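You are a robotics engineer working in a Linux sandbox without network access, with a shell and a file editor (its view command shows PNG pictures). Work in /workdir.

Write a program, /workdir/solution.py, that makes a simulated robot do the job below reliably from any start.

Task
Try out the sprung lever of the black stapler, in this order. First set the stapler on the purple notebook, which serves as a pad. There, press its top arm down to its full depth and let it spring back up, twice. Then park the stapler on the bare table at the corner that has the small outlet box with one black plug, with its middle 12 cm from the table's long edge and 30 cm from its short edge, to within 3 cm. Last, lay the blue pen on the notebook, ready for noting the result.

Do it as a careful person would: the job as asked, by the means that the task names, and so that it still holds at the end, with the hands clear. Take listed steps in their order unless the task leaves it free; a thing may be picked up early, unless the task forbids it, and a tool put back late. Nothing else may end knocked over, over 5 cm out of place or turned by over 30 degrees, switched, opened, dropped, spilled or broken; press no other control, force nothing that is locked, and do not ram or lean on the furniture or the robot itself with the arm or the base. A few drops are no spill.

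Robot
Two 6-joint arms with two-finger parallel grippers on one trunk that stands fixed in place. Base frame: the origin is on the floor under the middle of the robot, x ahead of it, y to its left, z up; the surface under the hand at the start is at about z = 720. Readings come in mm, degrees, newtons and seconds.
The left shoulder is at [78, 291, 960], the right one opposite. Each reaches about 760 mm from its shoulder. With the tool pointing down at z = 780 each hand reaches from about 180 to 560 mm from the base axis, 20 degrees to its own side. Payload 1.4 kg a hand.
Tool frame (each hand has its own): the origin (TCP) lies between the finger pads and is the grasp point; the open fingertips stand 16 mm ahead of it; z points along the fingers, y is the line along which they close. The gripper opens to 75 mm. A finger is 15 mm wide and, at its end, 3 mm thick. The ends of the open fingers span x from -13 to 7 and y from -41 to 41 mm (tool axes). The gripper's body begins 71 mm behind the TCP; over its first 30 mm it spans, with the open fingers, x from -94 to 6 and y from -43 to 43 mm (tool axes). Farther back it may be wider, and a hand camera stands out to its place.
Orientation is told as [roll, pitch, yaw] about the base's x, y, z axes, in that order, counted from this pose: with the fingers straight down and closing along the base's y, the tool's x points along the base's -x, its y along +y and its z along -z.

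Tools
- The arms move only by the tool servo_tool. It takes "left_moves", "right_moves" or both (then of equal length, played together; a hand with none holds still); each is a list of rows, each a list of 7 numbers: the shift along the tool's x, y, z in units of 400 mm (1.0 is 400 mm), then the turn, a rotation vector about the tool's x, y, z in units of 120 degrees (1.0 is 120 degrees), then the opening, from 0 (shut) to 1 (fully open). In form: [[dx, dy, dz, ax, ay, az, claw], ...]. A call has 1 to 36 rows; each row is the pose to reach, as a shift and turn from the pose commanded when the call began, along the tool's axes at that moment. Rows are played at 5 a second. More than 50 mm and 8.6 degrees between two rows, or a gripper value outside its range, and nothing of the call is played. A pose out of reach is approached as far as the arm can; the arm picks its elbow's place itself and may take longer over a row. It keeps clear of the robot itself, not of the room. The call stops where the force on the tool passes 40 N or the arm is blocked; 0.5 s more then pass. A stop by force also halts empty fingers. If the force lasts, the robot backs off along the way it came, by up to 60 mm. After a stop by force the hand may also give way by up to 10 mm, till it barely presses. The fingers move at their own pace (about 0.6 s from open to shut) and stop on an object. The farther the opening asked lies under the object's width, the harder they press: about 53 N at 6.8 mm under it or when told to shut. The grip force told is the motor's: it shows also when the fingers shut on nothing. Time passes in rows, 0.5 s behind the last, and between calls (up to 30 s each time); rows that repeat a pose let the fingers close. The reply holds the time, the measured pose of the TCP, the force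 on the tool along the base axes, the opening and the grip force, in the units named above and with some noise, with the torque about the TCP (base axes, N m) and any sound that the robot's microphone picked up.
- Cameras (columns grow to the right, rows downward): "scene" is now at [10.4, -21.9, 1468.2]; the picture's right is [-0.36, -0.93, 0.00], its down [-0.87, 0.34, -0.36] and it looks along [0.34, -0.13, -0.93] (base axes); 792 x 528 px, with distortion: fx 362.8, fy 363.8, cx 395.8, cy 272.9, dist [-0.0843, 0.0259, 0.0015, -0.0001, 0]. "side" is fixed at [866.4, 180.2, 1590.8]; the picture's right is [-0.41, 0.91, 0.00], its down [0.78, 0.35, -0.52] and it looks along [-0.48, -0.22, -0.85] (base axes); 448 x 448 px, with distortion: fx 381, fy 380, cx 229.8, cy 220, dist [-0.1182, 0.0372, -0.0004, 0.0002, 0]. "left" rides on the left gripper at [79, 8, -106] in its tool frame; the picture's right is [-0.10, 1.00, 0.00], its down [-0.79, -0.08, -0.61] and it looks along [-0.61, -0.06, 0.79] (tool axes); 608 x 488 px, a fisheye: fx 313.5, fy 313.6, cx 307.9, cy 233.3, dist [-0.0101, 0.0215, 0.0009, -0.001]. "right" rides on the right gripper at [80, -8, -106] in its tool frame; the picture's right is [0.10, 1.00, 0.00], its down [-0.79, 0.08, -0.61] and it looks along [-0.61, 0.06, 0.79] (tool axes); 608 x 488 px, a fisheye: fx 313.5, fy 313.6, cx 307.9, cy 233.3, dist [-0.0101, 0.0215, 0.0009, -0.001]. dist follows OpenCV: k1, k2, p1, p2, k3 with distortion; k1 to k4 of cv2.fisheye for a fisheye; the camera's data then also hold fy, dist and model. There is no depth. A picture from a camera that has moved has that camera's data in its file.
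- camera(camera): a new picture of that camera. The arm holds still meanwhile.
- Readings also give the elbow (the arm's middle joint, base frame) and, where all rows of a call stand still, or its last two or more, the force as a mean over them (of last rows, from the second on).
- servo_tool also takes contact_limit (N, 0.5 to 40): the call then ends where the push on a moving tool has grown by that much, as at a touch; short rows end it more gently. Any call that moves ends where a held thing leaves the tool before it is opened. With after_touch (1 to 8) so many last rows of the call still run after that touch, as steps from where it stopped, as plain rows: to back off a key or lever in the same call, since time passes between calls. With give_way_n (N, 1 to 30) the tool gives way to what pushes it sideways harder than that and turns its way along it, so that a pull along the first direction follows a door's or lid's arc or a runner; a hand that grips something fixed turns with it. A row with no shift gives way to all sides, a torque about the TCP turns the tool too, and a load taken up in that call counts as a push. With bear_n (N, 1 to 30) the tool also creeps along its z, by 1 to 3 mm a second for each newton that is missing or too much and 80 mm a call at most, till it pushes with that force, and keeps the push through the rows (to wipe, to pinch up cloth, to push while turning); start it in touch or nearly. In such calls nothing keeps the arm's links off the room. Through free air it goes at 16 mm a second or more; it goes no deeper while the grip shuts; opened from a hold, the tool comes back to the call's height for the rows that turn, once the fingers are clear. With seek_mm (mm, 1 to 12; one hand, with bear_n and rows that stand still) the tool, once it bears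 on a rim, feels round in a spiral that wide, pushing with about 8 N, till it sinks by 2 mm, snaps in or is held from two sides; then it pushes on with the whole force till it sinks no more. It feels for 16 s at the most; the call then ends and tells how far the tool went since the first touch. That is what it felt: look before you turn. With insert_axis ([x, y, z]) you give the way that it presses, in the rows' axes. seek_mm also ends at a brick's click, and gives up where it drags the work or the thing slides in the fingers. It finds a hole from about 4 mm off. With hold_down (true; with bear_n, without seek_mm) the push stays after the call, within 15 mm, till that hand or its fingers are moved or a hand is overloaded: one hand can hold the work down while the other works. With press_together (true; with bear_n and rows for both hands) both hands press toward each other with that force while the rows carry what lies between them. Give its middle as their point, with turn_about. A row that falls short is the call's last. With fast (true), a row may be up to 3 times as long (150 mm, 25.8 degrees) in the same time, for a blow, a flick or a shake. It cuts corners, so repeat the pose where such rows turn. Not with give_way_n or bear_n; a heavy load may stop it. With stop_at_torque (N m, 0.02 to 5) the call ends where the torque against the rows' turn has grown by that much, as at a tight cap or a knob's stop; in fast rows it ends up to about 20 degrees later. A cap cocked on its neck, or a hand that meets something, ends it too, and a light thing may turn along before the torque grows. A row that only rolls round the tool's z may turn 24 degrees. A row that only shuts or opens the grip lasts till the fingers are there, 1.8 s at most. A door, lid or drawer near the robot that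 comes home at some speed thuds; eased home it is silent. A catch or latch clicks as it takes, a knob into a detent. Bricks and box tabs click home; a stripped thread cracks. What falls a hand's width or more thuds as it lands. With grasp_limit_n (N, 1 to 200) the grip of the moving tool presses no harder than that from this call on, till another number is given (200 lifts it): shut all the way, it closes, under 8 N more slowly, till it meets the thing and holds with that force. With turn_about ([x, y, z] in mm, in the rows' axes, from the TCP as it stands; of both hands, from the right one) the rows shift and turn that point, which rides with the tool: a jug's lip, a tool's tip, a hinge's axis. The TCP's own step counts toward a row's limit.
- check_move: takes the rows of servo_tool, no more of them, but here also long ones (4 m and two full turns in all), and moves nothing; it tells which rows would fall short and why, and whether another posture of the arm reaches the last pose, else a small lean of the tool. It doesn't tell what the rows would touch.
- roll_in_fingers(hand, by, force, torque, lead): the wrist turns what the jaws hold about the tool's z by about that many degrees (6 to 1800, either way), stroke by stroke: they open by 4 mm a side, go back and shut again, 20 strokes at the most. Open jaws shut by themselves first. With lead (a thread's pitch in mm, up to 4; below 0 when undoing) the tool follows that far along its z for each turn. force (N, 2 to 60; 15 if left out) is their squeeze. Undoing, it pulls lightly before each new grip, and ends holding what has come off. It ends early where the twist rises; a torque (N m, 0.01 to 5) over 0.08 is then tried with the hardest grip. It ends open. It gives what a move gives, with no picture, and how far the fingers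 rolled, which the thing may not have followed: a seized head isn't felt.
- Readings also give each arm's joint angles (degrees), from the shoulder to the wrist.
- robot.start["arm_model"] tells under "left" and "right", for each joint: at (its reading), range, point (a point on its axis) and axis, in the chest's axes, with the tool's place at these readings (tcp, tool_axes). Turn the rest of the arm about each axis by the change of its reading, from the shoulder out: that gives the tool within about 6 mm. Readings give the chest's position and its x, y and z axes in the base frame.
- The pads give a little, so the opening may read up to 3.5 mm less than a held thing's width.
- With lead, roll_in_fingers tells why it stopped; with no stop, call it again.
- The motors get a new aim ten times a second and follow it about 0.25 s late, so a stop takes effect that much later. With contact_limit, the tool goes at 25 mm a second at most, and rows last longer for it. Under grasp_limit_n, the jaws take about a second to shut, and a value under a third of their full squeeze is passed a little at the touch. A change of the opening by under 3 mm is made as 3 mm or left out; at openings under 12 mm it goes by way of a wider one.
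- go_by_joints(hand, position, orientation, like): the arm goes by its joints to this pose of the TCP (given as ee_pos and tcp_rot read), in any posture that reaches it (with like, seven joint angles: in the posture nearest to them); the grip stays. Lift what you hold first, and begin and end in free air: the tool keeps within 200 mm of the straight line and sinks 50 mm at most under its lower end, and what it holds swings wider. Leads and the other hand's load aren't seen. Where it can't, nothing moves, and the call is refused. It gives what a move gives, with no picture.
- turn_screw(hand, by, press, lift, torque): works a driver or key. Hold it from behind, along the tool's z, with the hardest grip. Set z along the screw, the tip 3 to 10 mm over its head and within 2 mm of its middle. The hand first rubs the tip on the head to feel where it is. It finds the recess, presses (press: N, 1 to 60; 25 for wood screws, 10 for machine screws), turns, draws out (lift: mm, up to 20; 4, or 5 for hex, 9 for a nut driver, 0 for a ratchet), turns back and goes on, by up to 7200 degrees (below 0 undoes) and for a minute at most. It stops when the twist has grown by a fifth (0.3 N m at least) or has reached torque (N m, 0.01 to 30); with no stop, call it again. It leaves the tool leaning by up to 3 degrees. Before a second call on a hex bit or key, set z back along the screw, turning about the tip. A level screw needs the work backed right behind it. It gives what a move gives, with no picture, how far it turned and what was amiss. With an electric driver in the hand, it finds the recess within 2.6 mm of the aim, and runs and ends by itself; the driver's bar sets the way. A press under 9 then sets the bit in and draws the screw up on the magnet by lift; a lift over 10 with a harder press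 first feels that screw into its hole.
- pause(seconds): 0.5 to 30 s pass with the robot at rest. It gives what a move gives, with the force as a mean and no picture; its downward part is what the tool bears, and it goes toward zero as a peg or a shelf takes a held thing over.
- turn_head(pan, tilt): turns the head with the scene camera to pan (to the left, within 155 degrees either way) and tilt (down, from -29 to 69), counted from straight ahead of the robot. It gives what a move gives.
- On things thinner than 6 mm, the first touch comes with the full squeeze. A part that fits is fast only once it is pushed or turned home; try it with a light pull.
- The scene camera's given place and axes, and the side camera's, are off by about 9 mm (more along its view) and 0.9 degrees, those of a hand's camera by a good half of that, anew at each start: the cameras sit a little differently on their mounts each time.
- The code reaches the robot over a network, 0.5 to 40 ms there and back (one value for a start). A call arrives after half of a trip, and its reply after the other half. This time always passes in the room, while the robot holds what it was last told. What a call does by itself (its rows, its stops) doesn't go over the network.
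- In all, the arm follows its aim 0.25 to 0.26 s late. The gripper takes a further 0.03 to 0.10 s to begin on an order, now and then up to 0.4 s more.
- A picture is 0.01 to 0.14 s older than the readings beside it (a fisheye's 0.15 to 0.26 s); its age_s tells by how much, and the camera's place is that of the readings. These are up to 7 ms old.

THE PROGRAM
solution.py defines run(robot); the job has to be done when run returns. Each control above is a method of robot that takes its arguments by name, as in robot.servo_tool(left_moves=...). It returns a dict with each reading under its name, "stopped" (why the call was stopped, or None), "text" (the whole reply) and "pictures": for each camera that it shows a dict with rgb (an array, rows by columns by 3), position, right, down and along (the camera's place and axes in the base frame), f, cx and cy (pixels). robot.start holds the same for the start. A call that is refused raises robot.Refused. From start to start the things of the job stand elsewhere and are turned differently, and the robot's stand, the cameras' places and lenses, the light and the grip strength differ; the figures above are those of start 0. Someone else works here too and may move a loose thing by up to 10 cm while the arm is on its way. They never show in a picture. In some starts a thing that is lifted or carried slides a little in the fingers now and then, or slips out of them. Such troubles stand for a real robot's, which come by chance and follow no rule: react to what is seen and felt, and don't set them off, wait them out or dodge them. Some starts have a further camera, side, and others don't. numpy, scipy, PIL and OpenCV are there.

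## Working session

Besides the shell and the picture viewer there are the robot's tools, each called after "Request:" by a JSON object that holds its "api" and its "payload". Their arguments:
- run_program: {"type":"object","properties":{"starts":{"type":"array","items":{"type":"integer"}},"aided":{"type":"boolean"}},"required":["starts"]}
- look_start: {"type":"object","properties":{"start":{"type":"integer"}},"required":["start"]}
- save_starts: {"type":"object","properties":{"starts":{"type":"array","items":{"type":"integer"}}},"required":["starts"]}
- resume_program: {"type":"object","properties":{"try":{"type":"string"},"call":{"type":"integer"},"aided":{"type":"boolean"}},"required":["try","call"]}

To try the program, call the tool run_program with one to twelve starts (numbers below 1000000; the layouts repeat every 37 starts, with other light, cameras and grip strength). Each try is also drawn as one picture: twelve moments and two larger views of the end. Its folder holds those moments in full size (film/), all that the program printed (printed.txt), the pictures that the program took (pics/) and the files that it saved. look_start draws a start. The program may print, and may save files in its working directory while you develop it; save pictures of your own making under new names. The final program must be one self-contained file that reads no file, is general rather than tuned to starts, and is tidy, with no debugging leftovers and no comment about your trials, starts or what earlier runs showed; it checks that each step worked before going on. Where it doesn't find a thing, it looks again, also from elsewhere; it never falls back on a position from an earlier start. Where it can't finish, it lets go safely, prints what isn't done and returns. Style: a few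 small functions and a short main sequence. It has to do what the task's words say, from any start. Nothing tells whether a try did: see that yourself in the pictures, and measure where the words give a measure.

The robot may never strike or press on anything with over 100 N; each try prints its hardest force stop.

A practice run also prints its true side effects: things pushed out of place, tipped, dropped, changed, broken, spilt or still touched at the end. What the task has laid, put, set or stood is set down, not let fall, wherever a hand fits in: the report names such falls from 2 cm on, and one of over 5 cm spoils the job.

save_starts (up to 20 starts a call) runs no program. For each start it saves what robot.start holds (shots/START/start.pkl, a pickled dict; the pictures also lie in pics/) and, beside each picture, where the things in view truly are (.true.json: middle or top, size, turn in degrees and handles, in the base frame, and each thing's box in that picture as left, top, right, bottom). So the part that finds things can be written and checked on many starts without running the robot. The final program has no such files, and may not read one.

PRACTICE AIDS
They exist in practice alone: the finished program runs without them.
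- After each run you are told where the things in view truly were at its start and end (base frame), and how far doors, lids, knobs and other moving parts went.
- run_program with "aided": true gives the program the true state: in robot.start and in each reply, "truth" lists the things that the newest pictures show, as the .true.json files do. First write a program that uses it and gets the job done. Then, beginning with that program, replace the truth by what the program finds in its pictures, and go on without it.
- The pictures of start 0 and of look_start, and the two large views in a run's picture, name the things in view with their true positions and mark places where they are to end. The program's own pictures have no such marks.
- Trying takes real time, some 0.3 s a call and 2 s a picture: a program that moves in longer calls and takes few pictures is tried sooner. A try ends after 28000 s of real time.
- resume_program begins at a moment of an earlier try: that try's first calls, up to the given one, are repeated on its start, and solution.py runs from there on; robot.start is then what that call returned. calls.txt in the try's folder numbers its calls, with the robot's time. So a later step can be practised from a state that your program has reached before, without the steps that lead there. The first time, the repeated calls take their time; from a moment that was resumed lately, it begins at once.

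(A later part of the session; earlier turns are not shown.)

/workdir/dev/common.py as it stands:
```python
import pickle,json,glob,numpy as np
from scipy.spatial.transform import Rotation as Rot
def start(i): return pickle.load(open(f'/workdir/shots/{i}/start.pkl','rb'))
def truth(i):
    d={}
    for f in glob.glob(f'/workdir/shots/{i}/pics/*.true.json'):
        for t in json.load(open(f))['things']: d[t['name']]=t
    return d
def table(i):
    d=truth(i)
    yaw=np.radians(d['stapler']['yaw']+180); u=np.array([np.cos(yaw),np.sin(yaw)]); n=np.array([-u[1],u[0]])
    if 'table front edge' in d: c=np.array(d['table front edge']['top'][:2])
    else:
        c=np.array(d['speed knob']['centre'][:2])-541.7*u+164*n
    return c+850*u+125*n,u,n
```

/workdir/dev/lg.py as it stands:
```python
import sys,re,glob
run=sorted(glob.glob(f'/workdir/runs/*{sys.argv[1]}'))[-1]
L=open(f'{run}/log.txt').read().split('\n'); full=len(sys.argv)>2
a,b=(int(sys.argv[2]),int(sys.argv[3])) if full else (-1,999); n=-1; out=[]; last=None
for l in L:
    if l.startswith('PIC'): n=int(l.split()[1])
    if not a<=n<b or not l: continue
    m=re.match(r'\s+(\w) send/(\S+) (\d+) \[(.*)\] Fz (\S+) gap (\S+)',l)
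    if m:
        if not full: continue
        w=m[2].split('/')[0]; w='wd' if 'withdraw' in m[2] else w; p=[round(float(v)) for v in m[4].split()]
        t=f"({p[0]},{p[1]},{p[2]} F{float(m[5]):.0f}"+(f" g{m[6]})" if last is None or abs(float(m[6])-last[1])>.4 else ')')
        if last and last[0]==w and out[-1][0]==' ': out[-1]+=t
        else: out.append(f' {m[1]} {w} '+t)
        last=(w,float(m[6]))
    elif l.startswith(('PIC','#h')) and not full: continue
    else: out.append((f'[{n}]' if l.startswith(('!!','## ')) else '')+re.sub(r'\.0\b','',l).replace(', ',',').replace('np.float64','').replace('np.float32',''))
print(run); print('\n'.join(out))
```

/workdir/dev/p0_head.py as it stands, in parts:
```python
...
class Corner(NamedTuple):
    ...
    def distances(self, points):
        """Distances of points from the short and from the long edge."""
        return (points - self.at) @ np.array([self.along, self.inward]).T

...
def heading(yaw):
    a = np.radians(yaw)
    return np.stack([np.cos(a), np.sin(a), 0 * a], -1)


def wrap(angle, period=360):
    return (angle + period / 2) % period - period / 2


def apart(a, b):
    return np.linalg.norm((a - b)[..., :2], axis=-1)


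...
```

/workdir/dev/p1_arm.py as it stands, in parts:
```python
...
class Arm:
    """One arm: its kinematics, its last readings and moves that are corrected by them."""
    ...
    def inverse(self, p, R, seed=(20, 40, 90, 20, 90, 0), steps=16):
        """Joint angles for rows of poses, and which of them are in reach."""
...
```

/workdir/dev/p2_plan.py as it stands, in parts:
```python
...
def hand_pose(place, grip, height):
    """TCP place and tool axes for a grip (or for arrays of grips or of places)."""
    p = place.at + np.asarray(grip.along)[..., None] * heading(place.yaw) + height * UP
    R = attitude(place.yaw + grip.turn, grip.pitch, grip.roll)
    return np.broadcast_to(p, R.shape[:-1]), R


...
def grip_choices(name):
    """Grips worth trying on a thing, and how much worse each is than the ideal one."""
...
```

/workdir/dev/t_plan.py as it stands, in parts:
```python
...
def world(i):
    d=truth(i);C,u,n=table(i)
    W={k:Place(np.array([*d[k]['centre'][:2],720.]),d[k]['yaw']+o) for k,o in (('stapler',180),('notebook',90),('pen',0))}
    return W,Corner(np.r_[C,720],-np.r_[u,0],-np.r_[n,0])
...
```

View /tmp/a.png

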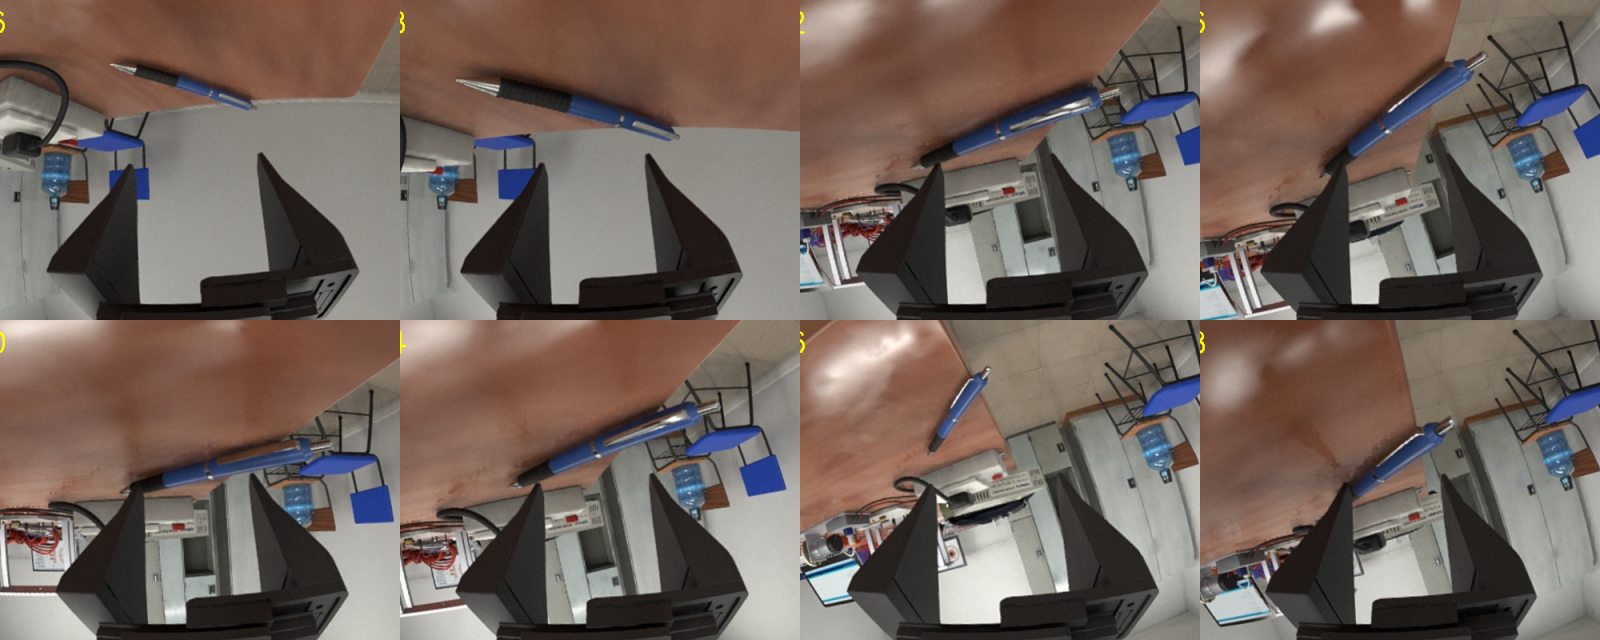

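```bash
cd /workdir/dev && N=$(python3 lg.py 022_start25 | grep -m1 'STEP lay' | sed 's/\[\([0-9]*\)\].*/\1/'); python3 lg.py 022_start25 $N 58 | grep '^ l move\|^ l sink\|^!!\|plan\|fingers' | cut -c1-260 | head -14; cat > t_elbow.py <<'E'
from t_plan import *
for i in (0,1,4,8,11,13,15,18,19,20,22,23,24,25):
    rb=types.SimpleNamespace(start=start(i)); arm=Arm(rb,'left'); W,co=world(i); pen=W['pen']
    g,c=grip_choices('pen'); p,R=hand_pose(pen,g,17); p=p-6*heading(pen.yaw+g.turn)
    q,ok=arm.inverse(p,R); sk=np.abs(wrap(g.turn,180)); rad=np.degrees(np.arctan2(*(pen.at-arm.points[0])[1::-1]))
    print(i,'dist',int(apart(pen.at,arm.points[0])),'across',int(abs(wrap(pen.yaw-rad,180))),'edges',co.distances(pen.at),[int(np.where(ok&(sk<=s)&(abs(g.roll)<=r)&(g.pitch<=pm)&(abs(g.along)<=al),q[:,2],0).max()) for s,r,pm,al in ((24,0,41,36),(24,0,45,36),(36,0,45,36),(36,7,45,52),(48,7,45,52))])
E
python3 t_elbow.py
```

```text
# plan pen ('left',[168,41,-7,18],'(348,-196,733 y144)',86)
 l move (634,166,805 F2)
 l move (699,195,767 F2)
 l move (691,191,756 F-2 g43.0)(693,194,762 F-2)(701,189,775 F1)
# plan pen ('left',[156,45,-7,18],'(348,-196,733 y132)',86)
 l move (652,186,807 F2)
 l move (703,195,768 F2)(704,191,764 F2)(703,190,764 F2)
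 l move (686,184,753 F-2 g49.0)(694,188,765 F-2)(693,184,764 F-1)
 l sink (693,184,763 F0)(692,185,761 F1)(692,185,757 F2)(691,186,753 F1)(692,186,752 F1)(693,186,751 F1)(694,186,749 F2)(697,185,750 F2)(696,185,748 F2)(695,186,744 F2)(696,186,744 F2)
 l fingers (699,186,747 F1 g0.0)(699,186,747 F-0 g24.1)
[53]!! pick_up the fingers did not close on the pen
# plan pen ('left',[144,49,0,18],'(348,-196,733 y132)',86)
 l move (667,170,814 F2)(662,171,807 F0)
 l move (715,167,764 F2)
0 dist 662 across 7 edges [126. 117.] [58, 66, 66, 74, 74]
1 dist 633 across 32 edges [61. 71.] [70, 76, 77, 83, 83]
4 dist 624 across 34 edges [67. 65.] [73, 79, 80, 86, 86]
8 dist 601 across 55 edges [ 94. 137.] [70, 75, 81, 88, 89]
11 dist 700 across 9 edges [ 57. 150.] [0, 41, 41, 54, 54]
13 dist 639 across 25 edges [ 46. 102.] [69, 75, 75, 82, 82]
15 dist 616 across 52 edges [139. 119.] [65, 71, 77, 83, 84]
18 dist 590 across 77 edges [ 60. 116.] [45, 51, 65, 74, 81]
19 dist 538 across 88 edges [147.  43.] [66, 69, 81, 89, 95]
20 dist 578 across 39 edges [122.  60.] [89, 94, 96, 101, 101]
22 dist 624 across 48 edges [51. 53.] [65, 71, 76, 82, 82]
23 dist 650 across 88 edges [ 51. 135.] [0, 0, 0, 0, 40]
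24 dist 598 across 31 edges [90. 99.] [84, 89, 90, 95, 95]
25 dist 642 across 47 edges [112.  83.] [55, 63, 68, 75, 75]
```

```bash
cd /workdir/dev; ls; wc -l p*.py; cat p0_head.py p1_arm.py
```

```text
aided_eyes.py
bak1
brief.py
build.sh
common.py
debug.py
ds.py
ed.py
fit_model.py
goal.py
kin.py
lg.py
lib0.py
p0_head.py
p1_arm.py
p2_old.py
p2_plan.py
p3_vision.py
p4_old.py
p4_task.py
t_bias.py
t_cal.py
t_cal2.py
t_down.py
t_dz.py
t_elbow.py
t_flip.py
t_flip2.py
t_hand.py
t_head.py
t_held.py
t_maps.py
t_nb.py
t_plan.py
t_press.py
t_reach.py
t_scene.py
vis0.py
vlib.py
x_cal.py
x_nopress.py
x_short.py
x_slide.py
x_stuck.py
   85 p0_head.py
  175 p1_arm.py
  189 p2_old.py
  179 p2_plan.py
  421 p3_vision.py
  149 p4_old.py
  214 p4_task.py
 1412 total
"""Try out the stapler on the notebook, park it at the table's corner, lay the pen on the notebook.

The head's camera surveys the table before every step and so also checks the step before it; a
hand's camera guides the last stretch. Lengths are in mm, angles in degrees, forces in N, and
places are in the robot's base frame.
"""
from collections import Counter
from contextlib import suppress
from itertools import product
from typing import NamedTuple

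import cv2
import numpy as np
from scipy.ndimage import maximum_filter1d
from scipy.optimize import least_squares
from scipy.spatial.transform import Rotation

TABLE = 720.0
UP = np.array([0.0, 0.0, 1.0])
SIZE = {"notebook": (210, 155, 13), "stapler": (150, 38, 56), "pen": (142, 10, 10)}
PARK_FROM_SHORT_EDGE, PARK_FROM_LONG_EDGE = 300, 120


class Trouble(Exception):
    """A step did not work out."""


class Place(NamedTuple):
    """Middle of a thing's underside, and the heading of its long axis; also arrays of them."""
    at: np.ndarray
    yaw: float


class Corner(NamedTuple):
    """The table's corner, with the directions along its long edge and into the table."""
    at: np.ndarray
    along: np.ndarray
    inward: np.ndarray

    def parking(self):
        return self.at + PARK_FROM_SHORT_EDGE * self.along + PARK_FROM_LONG_EDGE * self.inward

    def distances(self, points):
        """Distances of points from the short and from the long edge."""
        return (points - self.at) @ np.array([self.along, self.inward]).T

    def holds(self, points):
        return self.distances(points).min(-1) > -14


def heading(yaw):
    a = np.radians(yaw)
    return np.stack([np.cos(a), np.sin(a), 0 * a], -1)


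def wrap(angle, period=360):
    return (angle + period / 2) % period - period / 2


def apart(a, b):
    return np.linalg.norm((a - b)[..., :2], axis=-1)


def in_frame(place, points):
    """Points as (along, across, up) of a place."""
    return (points - place.at) @ np.array([heading(place.yaw), heading(place.yaw + 90), UP]).T


def placed(place, points):
    """Points that are given as (along, across, up) of a place, or of each of many."""
    axes = np.stack(np.broadcast_arrays(heading(place.yaw), heading(place.yaw + 90), UP), -2)
    return place.at[..., None, :] + points @ axes


def outline(name, place):
    """Points round a thing's underside."""
    length, width, _ = SIZE[name]
    return placed(place, np.array(list(product(np.linspace(-length, length, 7), (-width, width), [0]))) / 2)


def margin_on(notebook, points):
    """How far points lie inside the notebook's edges."""
    return (np.array(SIZE["notebook"][:2]) / 2 - np.abs(in_frame(notebook, points))[..., :2]).min(-1)


# ---------------------------------------------------------------- arms

JOINTS = [0, 1, 3, 4, 5, 6]
FRICTION = np.array([0.25, 0.75, 0.35, 0.25, 0.3, 0.25])   # how far a joint trails its aim
ASIDE = np.array([-45.0, 10, 88, 70, 90, 0])               # posture clear of the head's view
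BENT_ELBOW = 23                                            # straighter, its friction reads as a great force
DOWN = np.diag([-1.0, 1, -1])
FULL_OPENING = 75


def attitude(yaw, pitch, roll=0):
    """Tool axes: closing across `yaw`, fingers leaning along it by pitch and about it by roll."""
    angles = np.stack(np.broadcast_arrays(yaw, roll, -np.asarray(pitch)), -1)
    return Rotation.from_euler("ZXY", angles, degrees=True).as_matrix() @ DOWN


def turn_between(a, b):
    """Rotation vector (base axes, radians) that takes axes a to axes b."""
    return Rotation.from_matrix(b @ np.swapaxes(a, -1, -2)).as_rotvec()


class Arm:
    """One arm: its kinematics, its last readings and moves that are corrected by them."""

    def __init__(self, robot, name):
        self.robot, self.name = robot, name
        model, chest = robot.start["arm_model"][name], np.array(robot.start["chest position"])
        self.zero, self.limits, points, axes = (
            np.array(model[key], float)[JOINTS] for key in ("at", "range", "point", "axis"))
        self.limits[2, 0] = BENT_ELBOW
        self.points, self.axes = points + chest, axes / np.linalg.norm(axes, axis=1)[:, None]
        self.tcp = model["tcp"] + chest
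        self.tool = Rotation.from_matrix(np.transpose(model["tool_axes"])).as_matrix()
        self.lead, self.opening, self.holding = np.zeros(6), FULL_OPENING, False
        self.begin_afresh()
        self.read(robot.start)

    def begin_afresh(self):
        """Forget what only served the retries of one step."""
        self.bias = np.zeros(3)     # from where the head sees the thing to where this hand finds it
        self.tried = []             # attitudes in which the hand has gone for it

    def read(self, reply):
        self.p, self.gap = np.array(reply[self.name + "_ee_pos"]), reply[self.name + "_finger_gap"]
        self.R = Rotation.from_euler("xyz", reply[self.name + "_tcp_rot"], degrees=True).as_matrix() @ DOWN
        self.push = reply[self.name + "_force"][2]
        joints = np.array(reply[self.name + "_joint angles"])[JOINTS]
        q, ok = self.inverse(self.p[None], self.R[None], joints, steps=3)
        self.q = q[0] if ok[0] else joints

    def forward(self, q):
        """TCP places, tool axes and Jacobians (per radian) for rows of joint angles."""
        R, shift = np.tile(np.eye(3), (len(q), 1, 1)), np.zeros((len(q), 3))
        axes, points = [], []
        for axis, point, angle in zip(self.axes, self.points, np.radians(q - self.zero).T):
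            axes.append(R @ axis)
            points.append(R @ point + shift)
            R = R @ Rotation.from_rotvec(angle[:, None] * axis).as_matrix()
            shift = points[-1] - R @ point
        p, axes = R @ self.tcp + shift, np.stack(axes, 1)
        jacobian = np.concatenate([np.cross(axes, p[:, None] - np.stack(points, 1)), 200 * axes], 2)
        return p, R @ self.tool, np.swapaxes(jacobian, 1, 2)

    def inverse(self, p, R, seed=(20, 40, 90, 20, 90, 0), steps=16):
        """Joint angles for rows of poses, and which of them are in reach."""
        q = np.broadcast_to(np.array(seed, float), (len(p), 6))
        for _ in range(steps):
            now_p, now_R, J = self.forward(q)
            miss = np.concatenate([p - now_p, 200 * turn_between(now_R, R)], 1)
            Jt = np.swapaxes(J, 1, 2)
            change = np.degrees(np.linalg.solve(Jt @ J + 20 * np.eye(6), Jt @ miss[..., None])[..., 0])
            change /= np.maximum(1, np.abs(change).max(1, keepdims=True) / 25)
            q = np.clip(q + change, *self.limits.T)
        return q, np.linalg.norm(miss, axis=1) < 1.5

    def play(self, path, pace):
        """Follow joint postures from the first on, `pace` mm a row, ahead of each joint by its friction."""
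        aims = [path[0] + self.lead]
        for before, q in zip(path, path[1:]):
            self.lead = np.clip(self.lead + 3 * (q - before), -FRICTION, FRICTION)
            aims.append(q + self.lead)
        p, R, _ = self.forward(np.array(aims))
        lengths = np.maximum(np.linalg.norm(np.diff(p, axis=0), axis=1) / pace,
                             np.linalg.norm(turn_between(R[:-1], R[1:]), axis=1) / 0.11)
        marks = np.r_[0, np.cumsum(lengths + 1e-6)]
        ticks = np.linspace(0, marks[-1], int(marks[-1]) + 2)
        p, R, _ = self.forward(np.transpose([np.interp(ticks, marks, a) for a in np.transpose(aims)]))
        for i in range(0, len(p) - 1, 34):
            shifts = (p[i + 1:i + 35] - p[i]) @ R[i] / 400
            turns = Rotation.from_matrix(R[i].T @ R[i + 1:i + 35]).as_rotvec(degrees=True) / 120
            rows = np.c_[shifts, turns, np.full(len(shifts), self.opening / FULL_OPENING)].tolist()
            self.send(rows + rows[-1:] * 2)

    def send(self, rows):
        reply = self.robot.servo_tool(**{self.name + "_moves": rows})
        self.read(reply)
        if self.holding and self.gap < 3:
            self.holding = False
            raise Trouble("it slipped out of the fingers")
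        if reply["stopped"]:
            self.lead = np.zeros(6)
            raise Trouble(f"the {self.name} arm was stopped: {reply['stopped']}")

    def swing(self, *postures):
        """Go through postures by the joints, in free air."""
        self.play(np.concatenate([np.linspace(a, b, 21) for a, b in zip([self.q, *postures], postures)]), 40)
        if np.abs(self.q - postures[-1]).max() > 12:
            raise Trouble(f"the {self.name} arm did not get through its swing")

    def line(self, p, R, step):
        """Joint postures, about `step` mm apart, on the straight way to a pose as far as it is in reach."""
        share = np.linspace(0, 1, int(np.linalg.norm(p - self.p) / step) + 2)[1:, None]
        turns = Rotation.from_rotvec(share * turn_between(self.R, R)).as_matrix()
        q, ok = self.inverse(self.p + share * (p - self.p), turns @ self.R, self.q)
        return np.r_[[self.q], q[np.logical_and.accumulate(ok)]]

    def glide(self, p, R, pace=20):
        path = self.line(p, R, 12)
        if len(path) > 1:
            self.play(path, pace)

    def move(self, p, R, within=2.5, pace=20):
        """Go straight to a pose and correct until the readings agree with it, but don't insist."""
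        misses = []
        while len(misses) < 4 and sum(misses[1:]) < 7 and min(misses, default=within) >= within:
            self.glide(p, R, pace)
            misses.append(np.linalg.norm(p - self.p))
        if misses[-1] > within + 12:
            raise Trouble(f"the {self.name} hand did not get where it was sent")

    def fingers(self, opening):
        self.opening = opening
        self.send([[0, 0, 0, 0, 0, 0, opening / FULL_OPENING]] * 5)

    def sink(self, p, R, force, give, step=2.5):
        """Feel the way down to p. True if something bears `force`, holds the hand up by `give` or stalls it."""
        path = self.line(np.r_[p[:2], p[2] - give - step], R, step)
        aims, pushes, heights, strained = self.forward(path)[0][1:, 2], [], [], False
        for k in range(len(aims)):
            self.play(path[k:k + 2], pace=10)
            pushes.append(self.push)
            heights.append(self.p[2])
            load = self.push - min(np.mean(pushes[:3]), 2.0)
            lag = heights[k] - aims[k] - max(heights[0] - aims[0] - step / 2, 0)
            stalled = k >= 5 and heights[k - 5] - heights[k] < step
            if stalled or lag > give or load > 1.8 * force or (strained and load > force):
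                return True
            if heights[k] < p[2] + step / 2:
                return False
            strained = load > force
        return True

    def reach(self, p, R):
        """From aside to a pose near the table, coming down from the shoulder."""
        self.tried.append(R)
        high = self.inverse(p[None], R[None])[0][0] - [0, 8, 0, 0, 0, 0]
        self.swing(np.r_[high[0], ASIDE[1:]], high)
        self.move(p, R, within=6)

    def withdraw(self):
        """Lift the hand clear of the things and swing it aside. What it still holds is set down first."""
        if self.holding:
            self.sink(np.r_[self.p[:2], TABLE], self.R, force=4, give=7)
            self.let_go()
        if np.abs(self.q - ASIDE).max() > 6:
            if self.p[2] < TABLE + 110:
                self.glide(np.r_[self.p[:2], TABLE + 130], self.R)
            self.opening = FULL_OPENING
            self.swing(np.r_[self.q[0], ASIDE[1:]], ASIDE)

    def let_go(self):
        self.holding = False
        self.fingers(self.gap + 24)
```

```bash
cd /workdir/dev; cat p2_plan.py p4_task.py
```

```text
# ---------------------------------------------------------------- planning

GRIP_HEIGHT = {"stapler": 30, "pen": 17}     # of the TCP over what the thing lies on
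HOVER = {"stapler": 58, "pen": 27}           # over the grip, for the last look
LIFTS = np.array([32, 43, 60, 86, 110])      # of a carried thing over the table
PLATE = (Place(np.array([37.0, 0, 790]), 0.0), (274, 850, 150))      # the robot's own, under its shoulders
TABLE_TOP = (Place(np.array([0.0, 0, TABLE - 100]), 0.0), (4000, 4000, 100))


class Grip(NamedTuple):
    """How a hand meets a thing: its turn from the thing's heading, its lean, and where along it."""
    turn: float
    pitch: float
    roll: float
    along: float

    def squared(self):
        """The grip once the shutting fingers have turned the thing into line."""
        return self._replace(turn=180 * np.round(self.turn / 180), roll=0.0)


class Plan(NamedTuple):
    arm: Arm
    grip: Grip
    end: Place
    p: np.ndarray
    R: np.ndarray


def opening_for(name, grip):
    return {"stapler": 59, "pen": 38}[name] + 0.45 * np.abs(wrap(grip.turn, 180))


def hand_pose(place, grip, height):
    """TCP place and tool axes for a grip (or for arrays of grips or of places)."""
    p = place.at + np.asarray(grip.along)[..., None] * heading(place.yaw) + height * UP
    R = attitude(place.yaw + grip.turn, grip.pitch, grip.roll)
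    return np.broadcast_to(p, R.shape[:-1]), R


def lookout(p, R):
    """The pose from which the hand's camera sees the whole of a thing that is to be gripped at p."""
    back = np.cross(UP, R[..., 1])
    return p + 70 * UP + 55 * back / np.linalg.norm(back, axis=-1, keepdims=True), R


def hand_balls(opening):
    """Balls (x, y, z, radius in tool axes) that cover the camera, wrist, body and fingers."""
    balls = [(80, 0, -110, 19), (40, 0, -110, 10), (-44, 0, -130, 35), (-44, 0, -175, 40), (-44, 0, -240, 45)]
    for s in (-1, 1):
        y = opening / 2
        balls += [(-5, 32 * s, -85, 15), (-82, 32 * s, -85, 15), (-6, (y + 16) * s, -52, 13),
                  (-55, (y + 12) * s, -55, 14), (-8, (y + 7) * s, -22, 9), (-3, (y + 2) * s, 6, 5)]
    return np.array(balls, float)


def clearance(points, radii, boxes):
    """Least distance from each row of balls to the boxes."""
    gaps = [np.full(points.shape[:-2], 500.0)]
    for place, size in boxes:
        outside = np.abs(in_frame(place, points) - [0, 0, size[2] / 2]) - np.array(size) / 2
        gaps.append((np.linalg.norm(np.maximum(outside, 0), axis=-1) - radii).min(-1))
    return np.min(gaps, 0)


def strain(arm, p, R, boxes, opening):
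    """Cost of poses, as the head would see them: high near a joint's end or an obstacle, infinite beyond."""
    q, ok = arm.inverse(p + arm.bias, R)
    slack = np.minimum(q - arm.limits[:, 0], arm.limits[:, 1] - q)
    balls = hand_balls(opening)
    points = p[:, None] + balls[:, :3] @ np.swapaxes(R, 1, 2)
    room = clearance(points, balls[:, 3], [PLATE, *boxes])
    above = clearance(points[:, :5], balls[:5, 3], [TABLE_TOP])
    cost = 6 * np.exp(-slack / 12).sum(1) + 8 * np.exp(-room / 10) + 4 * np.exp(-above / 12)
    return np.where(ok & (slack.min(1) > 6) & (room > 0) & (above > 0), cost, np.inf)


def approach_cost(arm, name, place, grips, boxes):
    """Cost of looking at a thing and coming down on it; higher for attitudes that were tried in vain."""
    p, R = hand_pose(place, grips, GRIP_HEIGHT[name])
    cost = strain(arm, p, R, boxes, np.median(opening_for(name, grips)))
    for above in (p + HOVER[name] * UP, lookout(p, R)[0]):
        left = np.isfinite(cost)
        if left.any():
            cost[left] += strain(arm, above[left], R[left], boxes, FULL_OPENING) / 3
    return cost + sum(2.5 * np.exp(-np.linalg.norm(turn_between(R, tried), axis=1) / 0.25) for tried in arm.tried)


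def grip_choices(name):
    """Grips worth trying on a thing, and how much worse each is than the ideal one."""
    if name == "stapler":
        skews, rolls, alongs = (0, -10, 10, -20, 20), (0, -8, 8), (-30, -18, -5, 8)
    else:
        skews, rolls, alongs = np.arange(-60, 61, 12), (0, -7, 7, -14, 14), (-52, -36, -18, 0, 18, 36, 52)
    side, skew, pitch, roll, along = np.array(
        list(product((0, 180), skews, (3, 10, 18, 25, 31, 36, 41, 45, 49), rolls, alongs)), float).T
    cost = (skew / 22) ** 2 + (roll / 7) ** 2 + ((pitch - 22) / 16) ** 2 + (along / 24) ** 2
    if name == "stapler":
        cost += np.abs(skew) / 4 + np.abs(roll) / 2 + side / 360
    return Grip(side + skew, pitch, roll, along), cost


def turned_into_line(place, grip):
    """Where a thing lies once the fingers have shut on it."""
    yaw = place.yaw + wrap(grip.turn, 180)
    return Place(place.at + grip.along * (heading(place.yaw) - heading(yaw)), yaw)


def route(arm, name, start, end, grip, boxes):
    """The hand's poses that carry a thing straight, and as low as lets it pass everything; or None."""
    start = turned_into_line(start, grip)
    turn = wrap(end.yaw - start.yaw)
    share = np.linspace(0, 1, int(max(apart(start.at, end.at) / 35, abs(turn) / 15)) + 3)
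    ground = (start.at + share[:, None] * (end.at - start.at)) * [1, 1, 0] + TABLE * UP
    yaws = start.yaw + share ** 2 * (3 - 2 * share) * turn
    levelling = grip.squared()._replace(roll=grip.roll * (1 - share))
    padded = [(place, np.add(size, (24, 24, 8))) for place, size in boxes]

    def passing(lifts):
        way = Place(ground + np.multiply.outer(lifts, UP), yaws)
        poses = hand_pose(way, levelling, GRIP_HEIGHT[name])
        free = clearance(outline(name, way), 0, padded) > 20
        return poses, free & np.isfinite(strain(arm, *poses, padded, SIZE[name][1]))

    least = LIFTS[np.argmax([passing(lift)[1] for lift in LIFTS], 0)]
    poses, free = passing(maximum_filter1d(least, 3))
    return poses if free.all() else None


def plan_transfer(arms, name, start, spots, spot_cost, boxes):
    """The easiest hand, grip and spot with which to take a thing from `start` to one of `spots`, or None."""
    grips, grip_cost = grip_choices(name)
    options = []
    for arm in arms if len(spot_cost) else []:
        cost, tried = grip_cost + approach_cost(arm, name, start, grips, boxes), set()
        for i in np.argsort(cost)[:min(300, np.isfinite(cost).sum())]:
            grip = Grip(*(field[i] for field in grips))
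            if grip.squared() not in tried:
                tried.add(grip.squared())
                poses = hand_pose(spots, grip.squared(), GRIP_HEIGHT[name])
                total = cost[i] + spot_cost + np.abs(wrap(spots.yaw - start.yaw)) / 90 + strain(arm, *poses, boxes, 50)
                options += [(total[k], arm, grip, k) for k in np.argsort(total)[:3] if np.isfinite(total[k])]
    for _, arm, grip, k in sorted(options, key=lambda option: option[0])[:60]:
        end = Place(spots.at[k], spots.yaw[k])
        poses = route(arm, name, start, end, grip, boxes)
        if poses:
            return Plan(arm, grip, end, *poses)
    return None


def spots_round(middle, offsets):
    """Places at every heading, at `middle` and at these distances from it; and those distances."""
    shifts = np.array([d * heading(a) for d in offsets for a in np.arange(0, 360, 45 if d else 360)])
    yaws = np.arange(-180.0, 180, 12)
    shifts = np.repeat(shifts, len(yaws), 0)
    return Place(middle + shifts, np.resize(yaws, len(shifts))), np.linalg.norm(shifts, axis=1)


def best_spots(name, spots, cost, corner):
    """The cheapest of the spots, counting against them how near they come to the table's edges."""
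    cost = cost + 3 * np.exp(-corner.distances(outline(name, spots)).min((1, 2)) / 15)
    best = [k for k in np.argsort(cost)[:180] if np.isfinite(cost[k])]
    return Place(spots.at[best], spots.yaw[best]), cost[best]


def spots_on_notebook(name, notebook, corner):
    spots, off = spots_round(notebook.at + SIZE["notebook"][2] * UP, (0, 20))
    margin = margin_on(notebook, outline(name, spots)).min(1)
    return best_spots(name, spots, np.where(margin > -8, off / 20 + 3 * np.exp(-margin / 12), np.inf), corner)


def spots_on_table(name, middle, offsets, corner, boxes):
    spots, off = spots_round(middle, offsets)
    room = clearance(outline(name, spots), 0, boxes)
    askew = np.abs(heading(spots.yaw) @ corner.inward)
    cost = 2.5 * off / max(offsets) + askew + 6 * np.exp(-room / 25)
    return best_spots(name, spots, np.where(room > 8, cost, np.inf), corner)


# ---------------------------------------------------------------- the job

PRESS_AHEAD, PRESS_TRAVEL, PRESS_FORCE = 38, 15, 17
PRESSES = 2
BIAS_RANGE = 400        # an arm errs alike in places that lie this close together


def home_in(eyes, arm, name, place, grip):
    """Bring the open hand close over the thing until its camera agrees. Returns the thing's place."""
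    for _ in range(4):
        arm.move(*hand_pose(place, grip, GRIP_HEIGHT[name] + HOVER[name]))
        place, before = eyes.next_look(arm, name, place), place
        if abs(in_frame(before, place.at)[1]) < 5 and abs(place.yaw - before.yaw) < 3:
            return place
    raise Trouble(f"the {name} does not stay in place")


def pick_up(eyes, arm, name, grip):
    """Grip the thing. Returns where it then lies."""
    place = eyes.expected(arm, name)
    arm.reach(*lookout(*hand_pose(place, grip, GRIP_HEIGHT[name])))
    seen = eyes.first_look(arm, name)
    place = home_in(eyes, arm, name, Place(seen.at, place.yaw + wrap(seen.yaw - place.yaw, 180)), grip)
    p, R = hand_pose(place, grip, GRIP_HEIGHT[name])
    arm.opening = float(opening_for(name, grip))
    arm.move(p + (HOVER[name] - 2) * UP, R)
    if name == "pen":
        arm.sink(p - 14 * UP, R, force=5, give=7)
    elif arm.sink(p, R, force=7, give=14, step=7):
        if arm.p[2] > p[2] + 15:
            raise Trouble("the fingers came down on something")
        arm.glide(arm.p + 18 * UP, arm.R, pace=10)
    eyes.next_look(arm, name, place, least_contrast=0.2)
    arm.fingers(0)
    if abs(arm.gap - SIZE[name][1] + 2) > 4:
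        arm.let_go()
        raise Trouble(f"the fingers did not close on the {name}")
    arm.holding = True
    return turned_into_line(place, grip)


class Load:
    """A thing in a hand. The stapler may slide down in the fingers; the hand's camera tells how far."""

    def __init__(self, eyes, arm, name, place):
        self.eyes, self.arm, self.name = eyes, arm, name
        self.at, self.axis = (place.at - arm.p) @ arm.R, heading(place.yaw) @ arm.R
        self.first, self.slide = None, np.zeros(3)
        self.check()

    def check(self):
        if self.name == "stapler":
            p, R = self.arm.p, self.arm.R
            guess = Place(p + R @ self.at, np.degrees(np.arctan2(R[1] @ self.axis, R[0] @ self.axis)))
            match = fit(self.eyes.hand_view(self.arm), self.name, guess, 8, height_spread=18)
            middle = (match.middle - p) @ R
            self.first = middle if self.first is None else self.first
            if match.contrast > 0.3:
                slide = R @ (middle - self.first)
                self.slide = slide * (slide[2] < -5)

    def carry(self, p, R):
        """Lift the thing and take it through the hand's poses, making up for its slide after each."""
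        for k in range(len(p)):
            height = p[max(k - 1, 0):k + 1, 2].min() - self.slide[2]
            if self.arm.p[2] < height - 10:
                self.arm.move(np.r_[self.arm.p[:2], height], self.arm.R, within=5, pace=10)
            if k:
                self.arm.glide(p[k] - self.slide, R[k])
            self.check()
        self.arm.move(p[-1] - self.slide, R[-1], within=4)

    def put_down(self, p, R):
        """Lower the thing till it rests, without leaning on it, and let go."""
        self.arm.move(p - self.slide + 16 * UP, R, pace=10)
        self.check()
        self.arm.sink(p - self.slide - 14 * UP, R, force=3.5, give=7, step=2)
        self.arm.let_go()


def transfer(eyes, name, scene, plan):
    """Take a thing to the planned spot; back to where it was if the way is barred or the notebook gone."""
    arm, grip, end, p, R = plan
    load = Load(eyes, arm, name, pick_up(eyes, arm, name, grip))
    taken, planned = (arm.p, arm.R), hand_pose(scene.place(name), grip, GRIP_HEIGHT[name])[0]
    offsets = (arm.p - planned) * np.exp(-apart(p, p[0]) / BIAS_RANGE)[:, None]
    down = np.r_[p[-1, :2], end.at[2] + GRIP_HEIGHT[name]] + offsets[-1]
    try:
        load.carry(p + offsets, R)
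        if end.at[2] > TABLE:
            down += eyes.notebook_shift(arm, offsets[-1])
    except Trouble:
        if arm.holding:
            gone = np.argmin(apart(p + offsets, arm.p))
            load.carry((p + offsets)[gone::-1], R[gone::-1])
            load.put_down(*taken)
        raise
    load.put_down(down, R[-1])


def move_thing(eyes, name, scene, spots):
    """Take a thing to one of the spots, or else to a stop on the table from which they can be reached."""
    start, boxes = scene.place(name), scene.boxes_but(name)
    plan = plan_transfer(eyes.arms, name, start, *spots, boxes)
    if not plan:
        stops, cost = spots_on_table(name, scene.corner.parking(), (0, 50, 100), scene.corner, boxes)
        for k in np.argsort(cost + 10 * (apart(stops.at, start.at) < 30))[:60:6]:
            if plan_transfer(eyes.arms, name, Place(stops.at[k], stops.yaw[k]), *spots, boxes):
                plan = plan_transfer(eyes.arms, name, start, Place(stops.at[[k]], stops.yaw[[k]]), np.zeros(1), boxes)
                if plan:
                    break
    if not plan:
        for arm in eyes.arms:       # the head may overrate the distance; a hand's look will tell
            toward = (arm.points[0] - start.at) * [1, 1, 0]
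            arm.bias = arm.bias + 12 * toward / np.linalg.norm(toward)
        raise Trouble(f"no way found to move the {name}")
    transfer(eyes, name, scene, plan)


def set_on_notebook(eyes, name, scene):
    move_thing(eyes, name, scene, spots_on_notebook(name, scene.place("notebook"), scene.corner))


def park(eyes, scene, tally):
    """Take the stapler to its parking spot; a pen that lies there is moved out of the way first."""
    corner = scene.corner
    spots = spots_on_table("stapler", corner.parking(), (0, 7), corner, scene.boxes_but("stapler"))
    if len(spots[1]):
        move_thing(eyes, "stapler", scene, spots)
        tally["parkings"] += 1
    else:
        aside = corner.parking() - 170 * corner.along
        move_thing(eyes, "pen", scene, spots_on_table("pen", aside, (0, 20), corner, scene.boxes_but("pen")))


def plan_press(arms, stapler):
    """The hand and the attitude that get at the top of the stapler best; an arm is stiffest near its shoulder."""
    side, skew, pitch, along = np.array(
        list(product((0, 180), (0, -14, 14, -28, 28), (3, 10, 18, 25, 32, 40), (-18, 0, 18, 36))), float).T
    grips = Grip(side + skew, pitch, 0 * pitch, along)
    awkward = ((pitch - 18) / 12) ** 2 + np.abs(skew) / 10 + side / 180 + (along / 25) ** 2
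    pressing = hand_pose(stapler, grips._replace(along=PRESS_AHEAD), SIZE["stapler"][2])
    costs = np.array([awkward + (apart(arm.points[0], stapler.at) / 220) ** 2 + strain(arm, *pressing, [], 0)
                      + approach_cost(arm, "stapler", stapler, grips, []) / 2 for arm in arms])
    hand, k = np.unravel_index(costs.argmin(), costs.shape)
    if not np.isfinite(costs[hand, k]):
        raise Trouble("the stapler's arm is out of reach")
    return arms[hand], Grip(*(field[k] for field in grips))


def press_once(arm, stapler, grip):
    """Press the stapler's arm with shut fingertips till it stands firm, then lift off it."""
    p, R = hand_pose(stapler, grip._replace(along=PRESS_AHEAD), SIZE["stapler"][2])
    tip = min((R @ [x, 0, 16] for x in (7, -8)), key=lambda corner: corner[2])
    top = p - tip
    stop = top - PRESS_TRAVEL * UP
    arm.opening = 0
    arm.move(top + 14 * UP, R, within=2)
    firm = arm.sink(stop - 16 * UP, R, force=PRESS_FORCE, give=70, step=3)
    short = arm.p[2] - stop[2]
    arm.glide(arm.p + 45 * UP, arm.R, pace=8)
    arm.move(top + 18 * UP, R, within=5, pace=8)
    if not firm or short > 12:
        raise Trouble("the press did not end at the stapler's stop")


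def try_lever(eyes, scene, tally):
    """Do the presses that are still due, and see the stapler stand open again after each."""
    arm, grip = plan_press(eyes.arms, scene.place("stapler"))
    expected = eyes.expected(arm, "stapler")
    arm.reach(*lookout(*hand_pose(expected, grip, GRIP_HEIGHT["stapler"])))
    stapler = eyes.first_look(arm, "stapler")
    grip = grip._replace(turn=grip.turn + 180 * np.round((expected.yaw - stapler.yaw) / 180))
    stapler = home_in(eyes, arm, "stapler", stapler, grip)
    while tally["presses"] < PRESSES:
        press_once(arm, stapler, grip)
        tally["presses"] += 1
        arm.opening = FULL_OPENING
        stapler = home_in(eyes, arm, "stapler", stapler, grip)


STEPS = ("set the stapler on the notebook", "press the stapler twice", "park the stapler", "lay the pen on the notebook")


def due_step(scene, tally):
    """The first step that the scene does not show as done, or None."""
    if tally["presses"] < PRESSES:
        return STEPS[1] if scene.on_notebook("stapler") else STEPS[0]
    if scene.parking_error() > (15 if tally["parkings"] < 3 and not tally[STEPS[3]] else 22):
        return STEPS[2]
    return None if scene.on_notebook("pen") else STEPS[3]


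def run(robot):
    arms = [Arm(robot, "left"), Arm(robot, "right")]
    eyes, tally, step = Eyes(robot, arms), Counter(), STEPS[0]
    actions = dict(zip(STEPS, (lambda: set_on_notebook(eyes, "stapler", scene), lambda: try_lever(eyes, scene, tally),
                               lambda: park(eyes, scene, tally), lambda: set_on_notebook(eyes, "pen", scene))))
    while tally[step] < 8:
        try:
            scene = eyes.survey()
            step = due_step(scene, tally)
            if step is None:
                return print("Done.")
            actions[step]()
            for arm in arms:
                arm.begin_afresh()
        except (Trouble, robot.Refused) as trouble:
            print(f"Trouble with the step '{step}': {trouble}")
        tally[step] += 1
    for arm in arms * 2:
        with suppress(Trouble, robot.Refused):
            arm.withdraw()
    print("Not done:", "; ".join(STEPS[STEPS.index(step):]))
```

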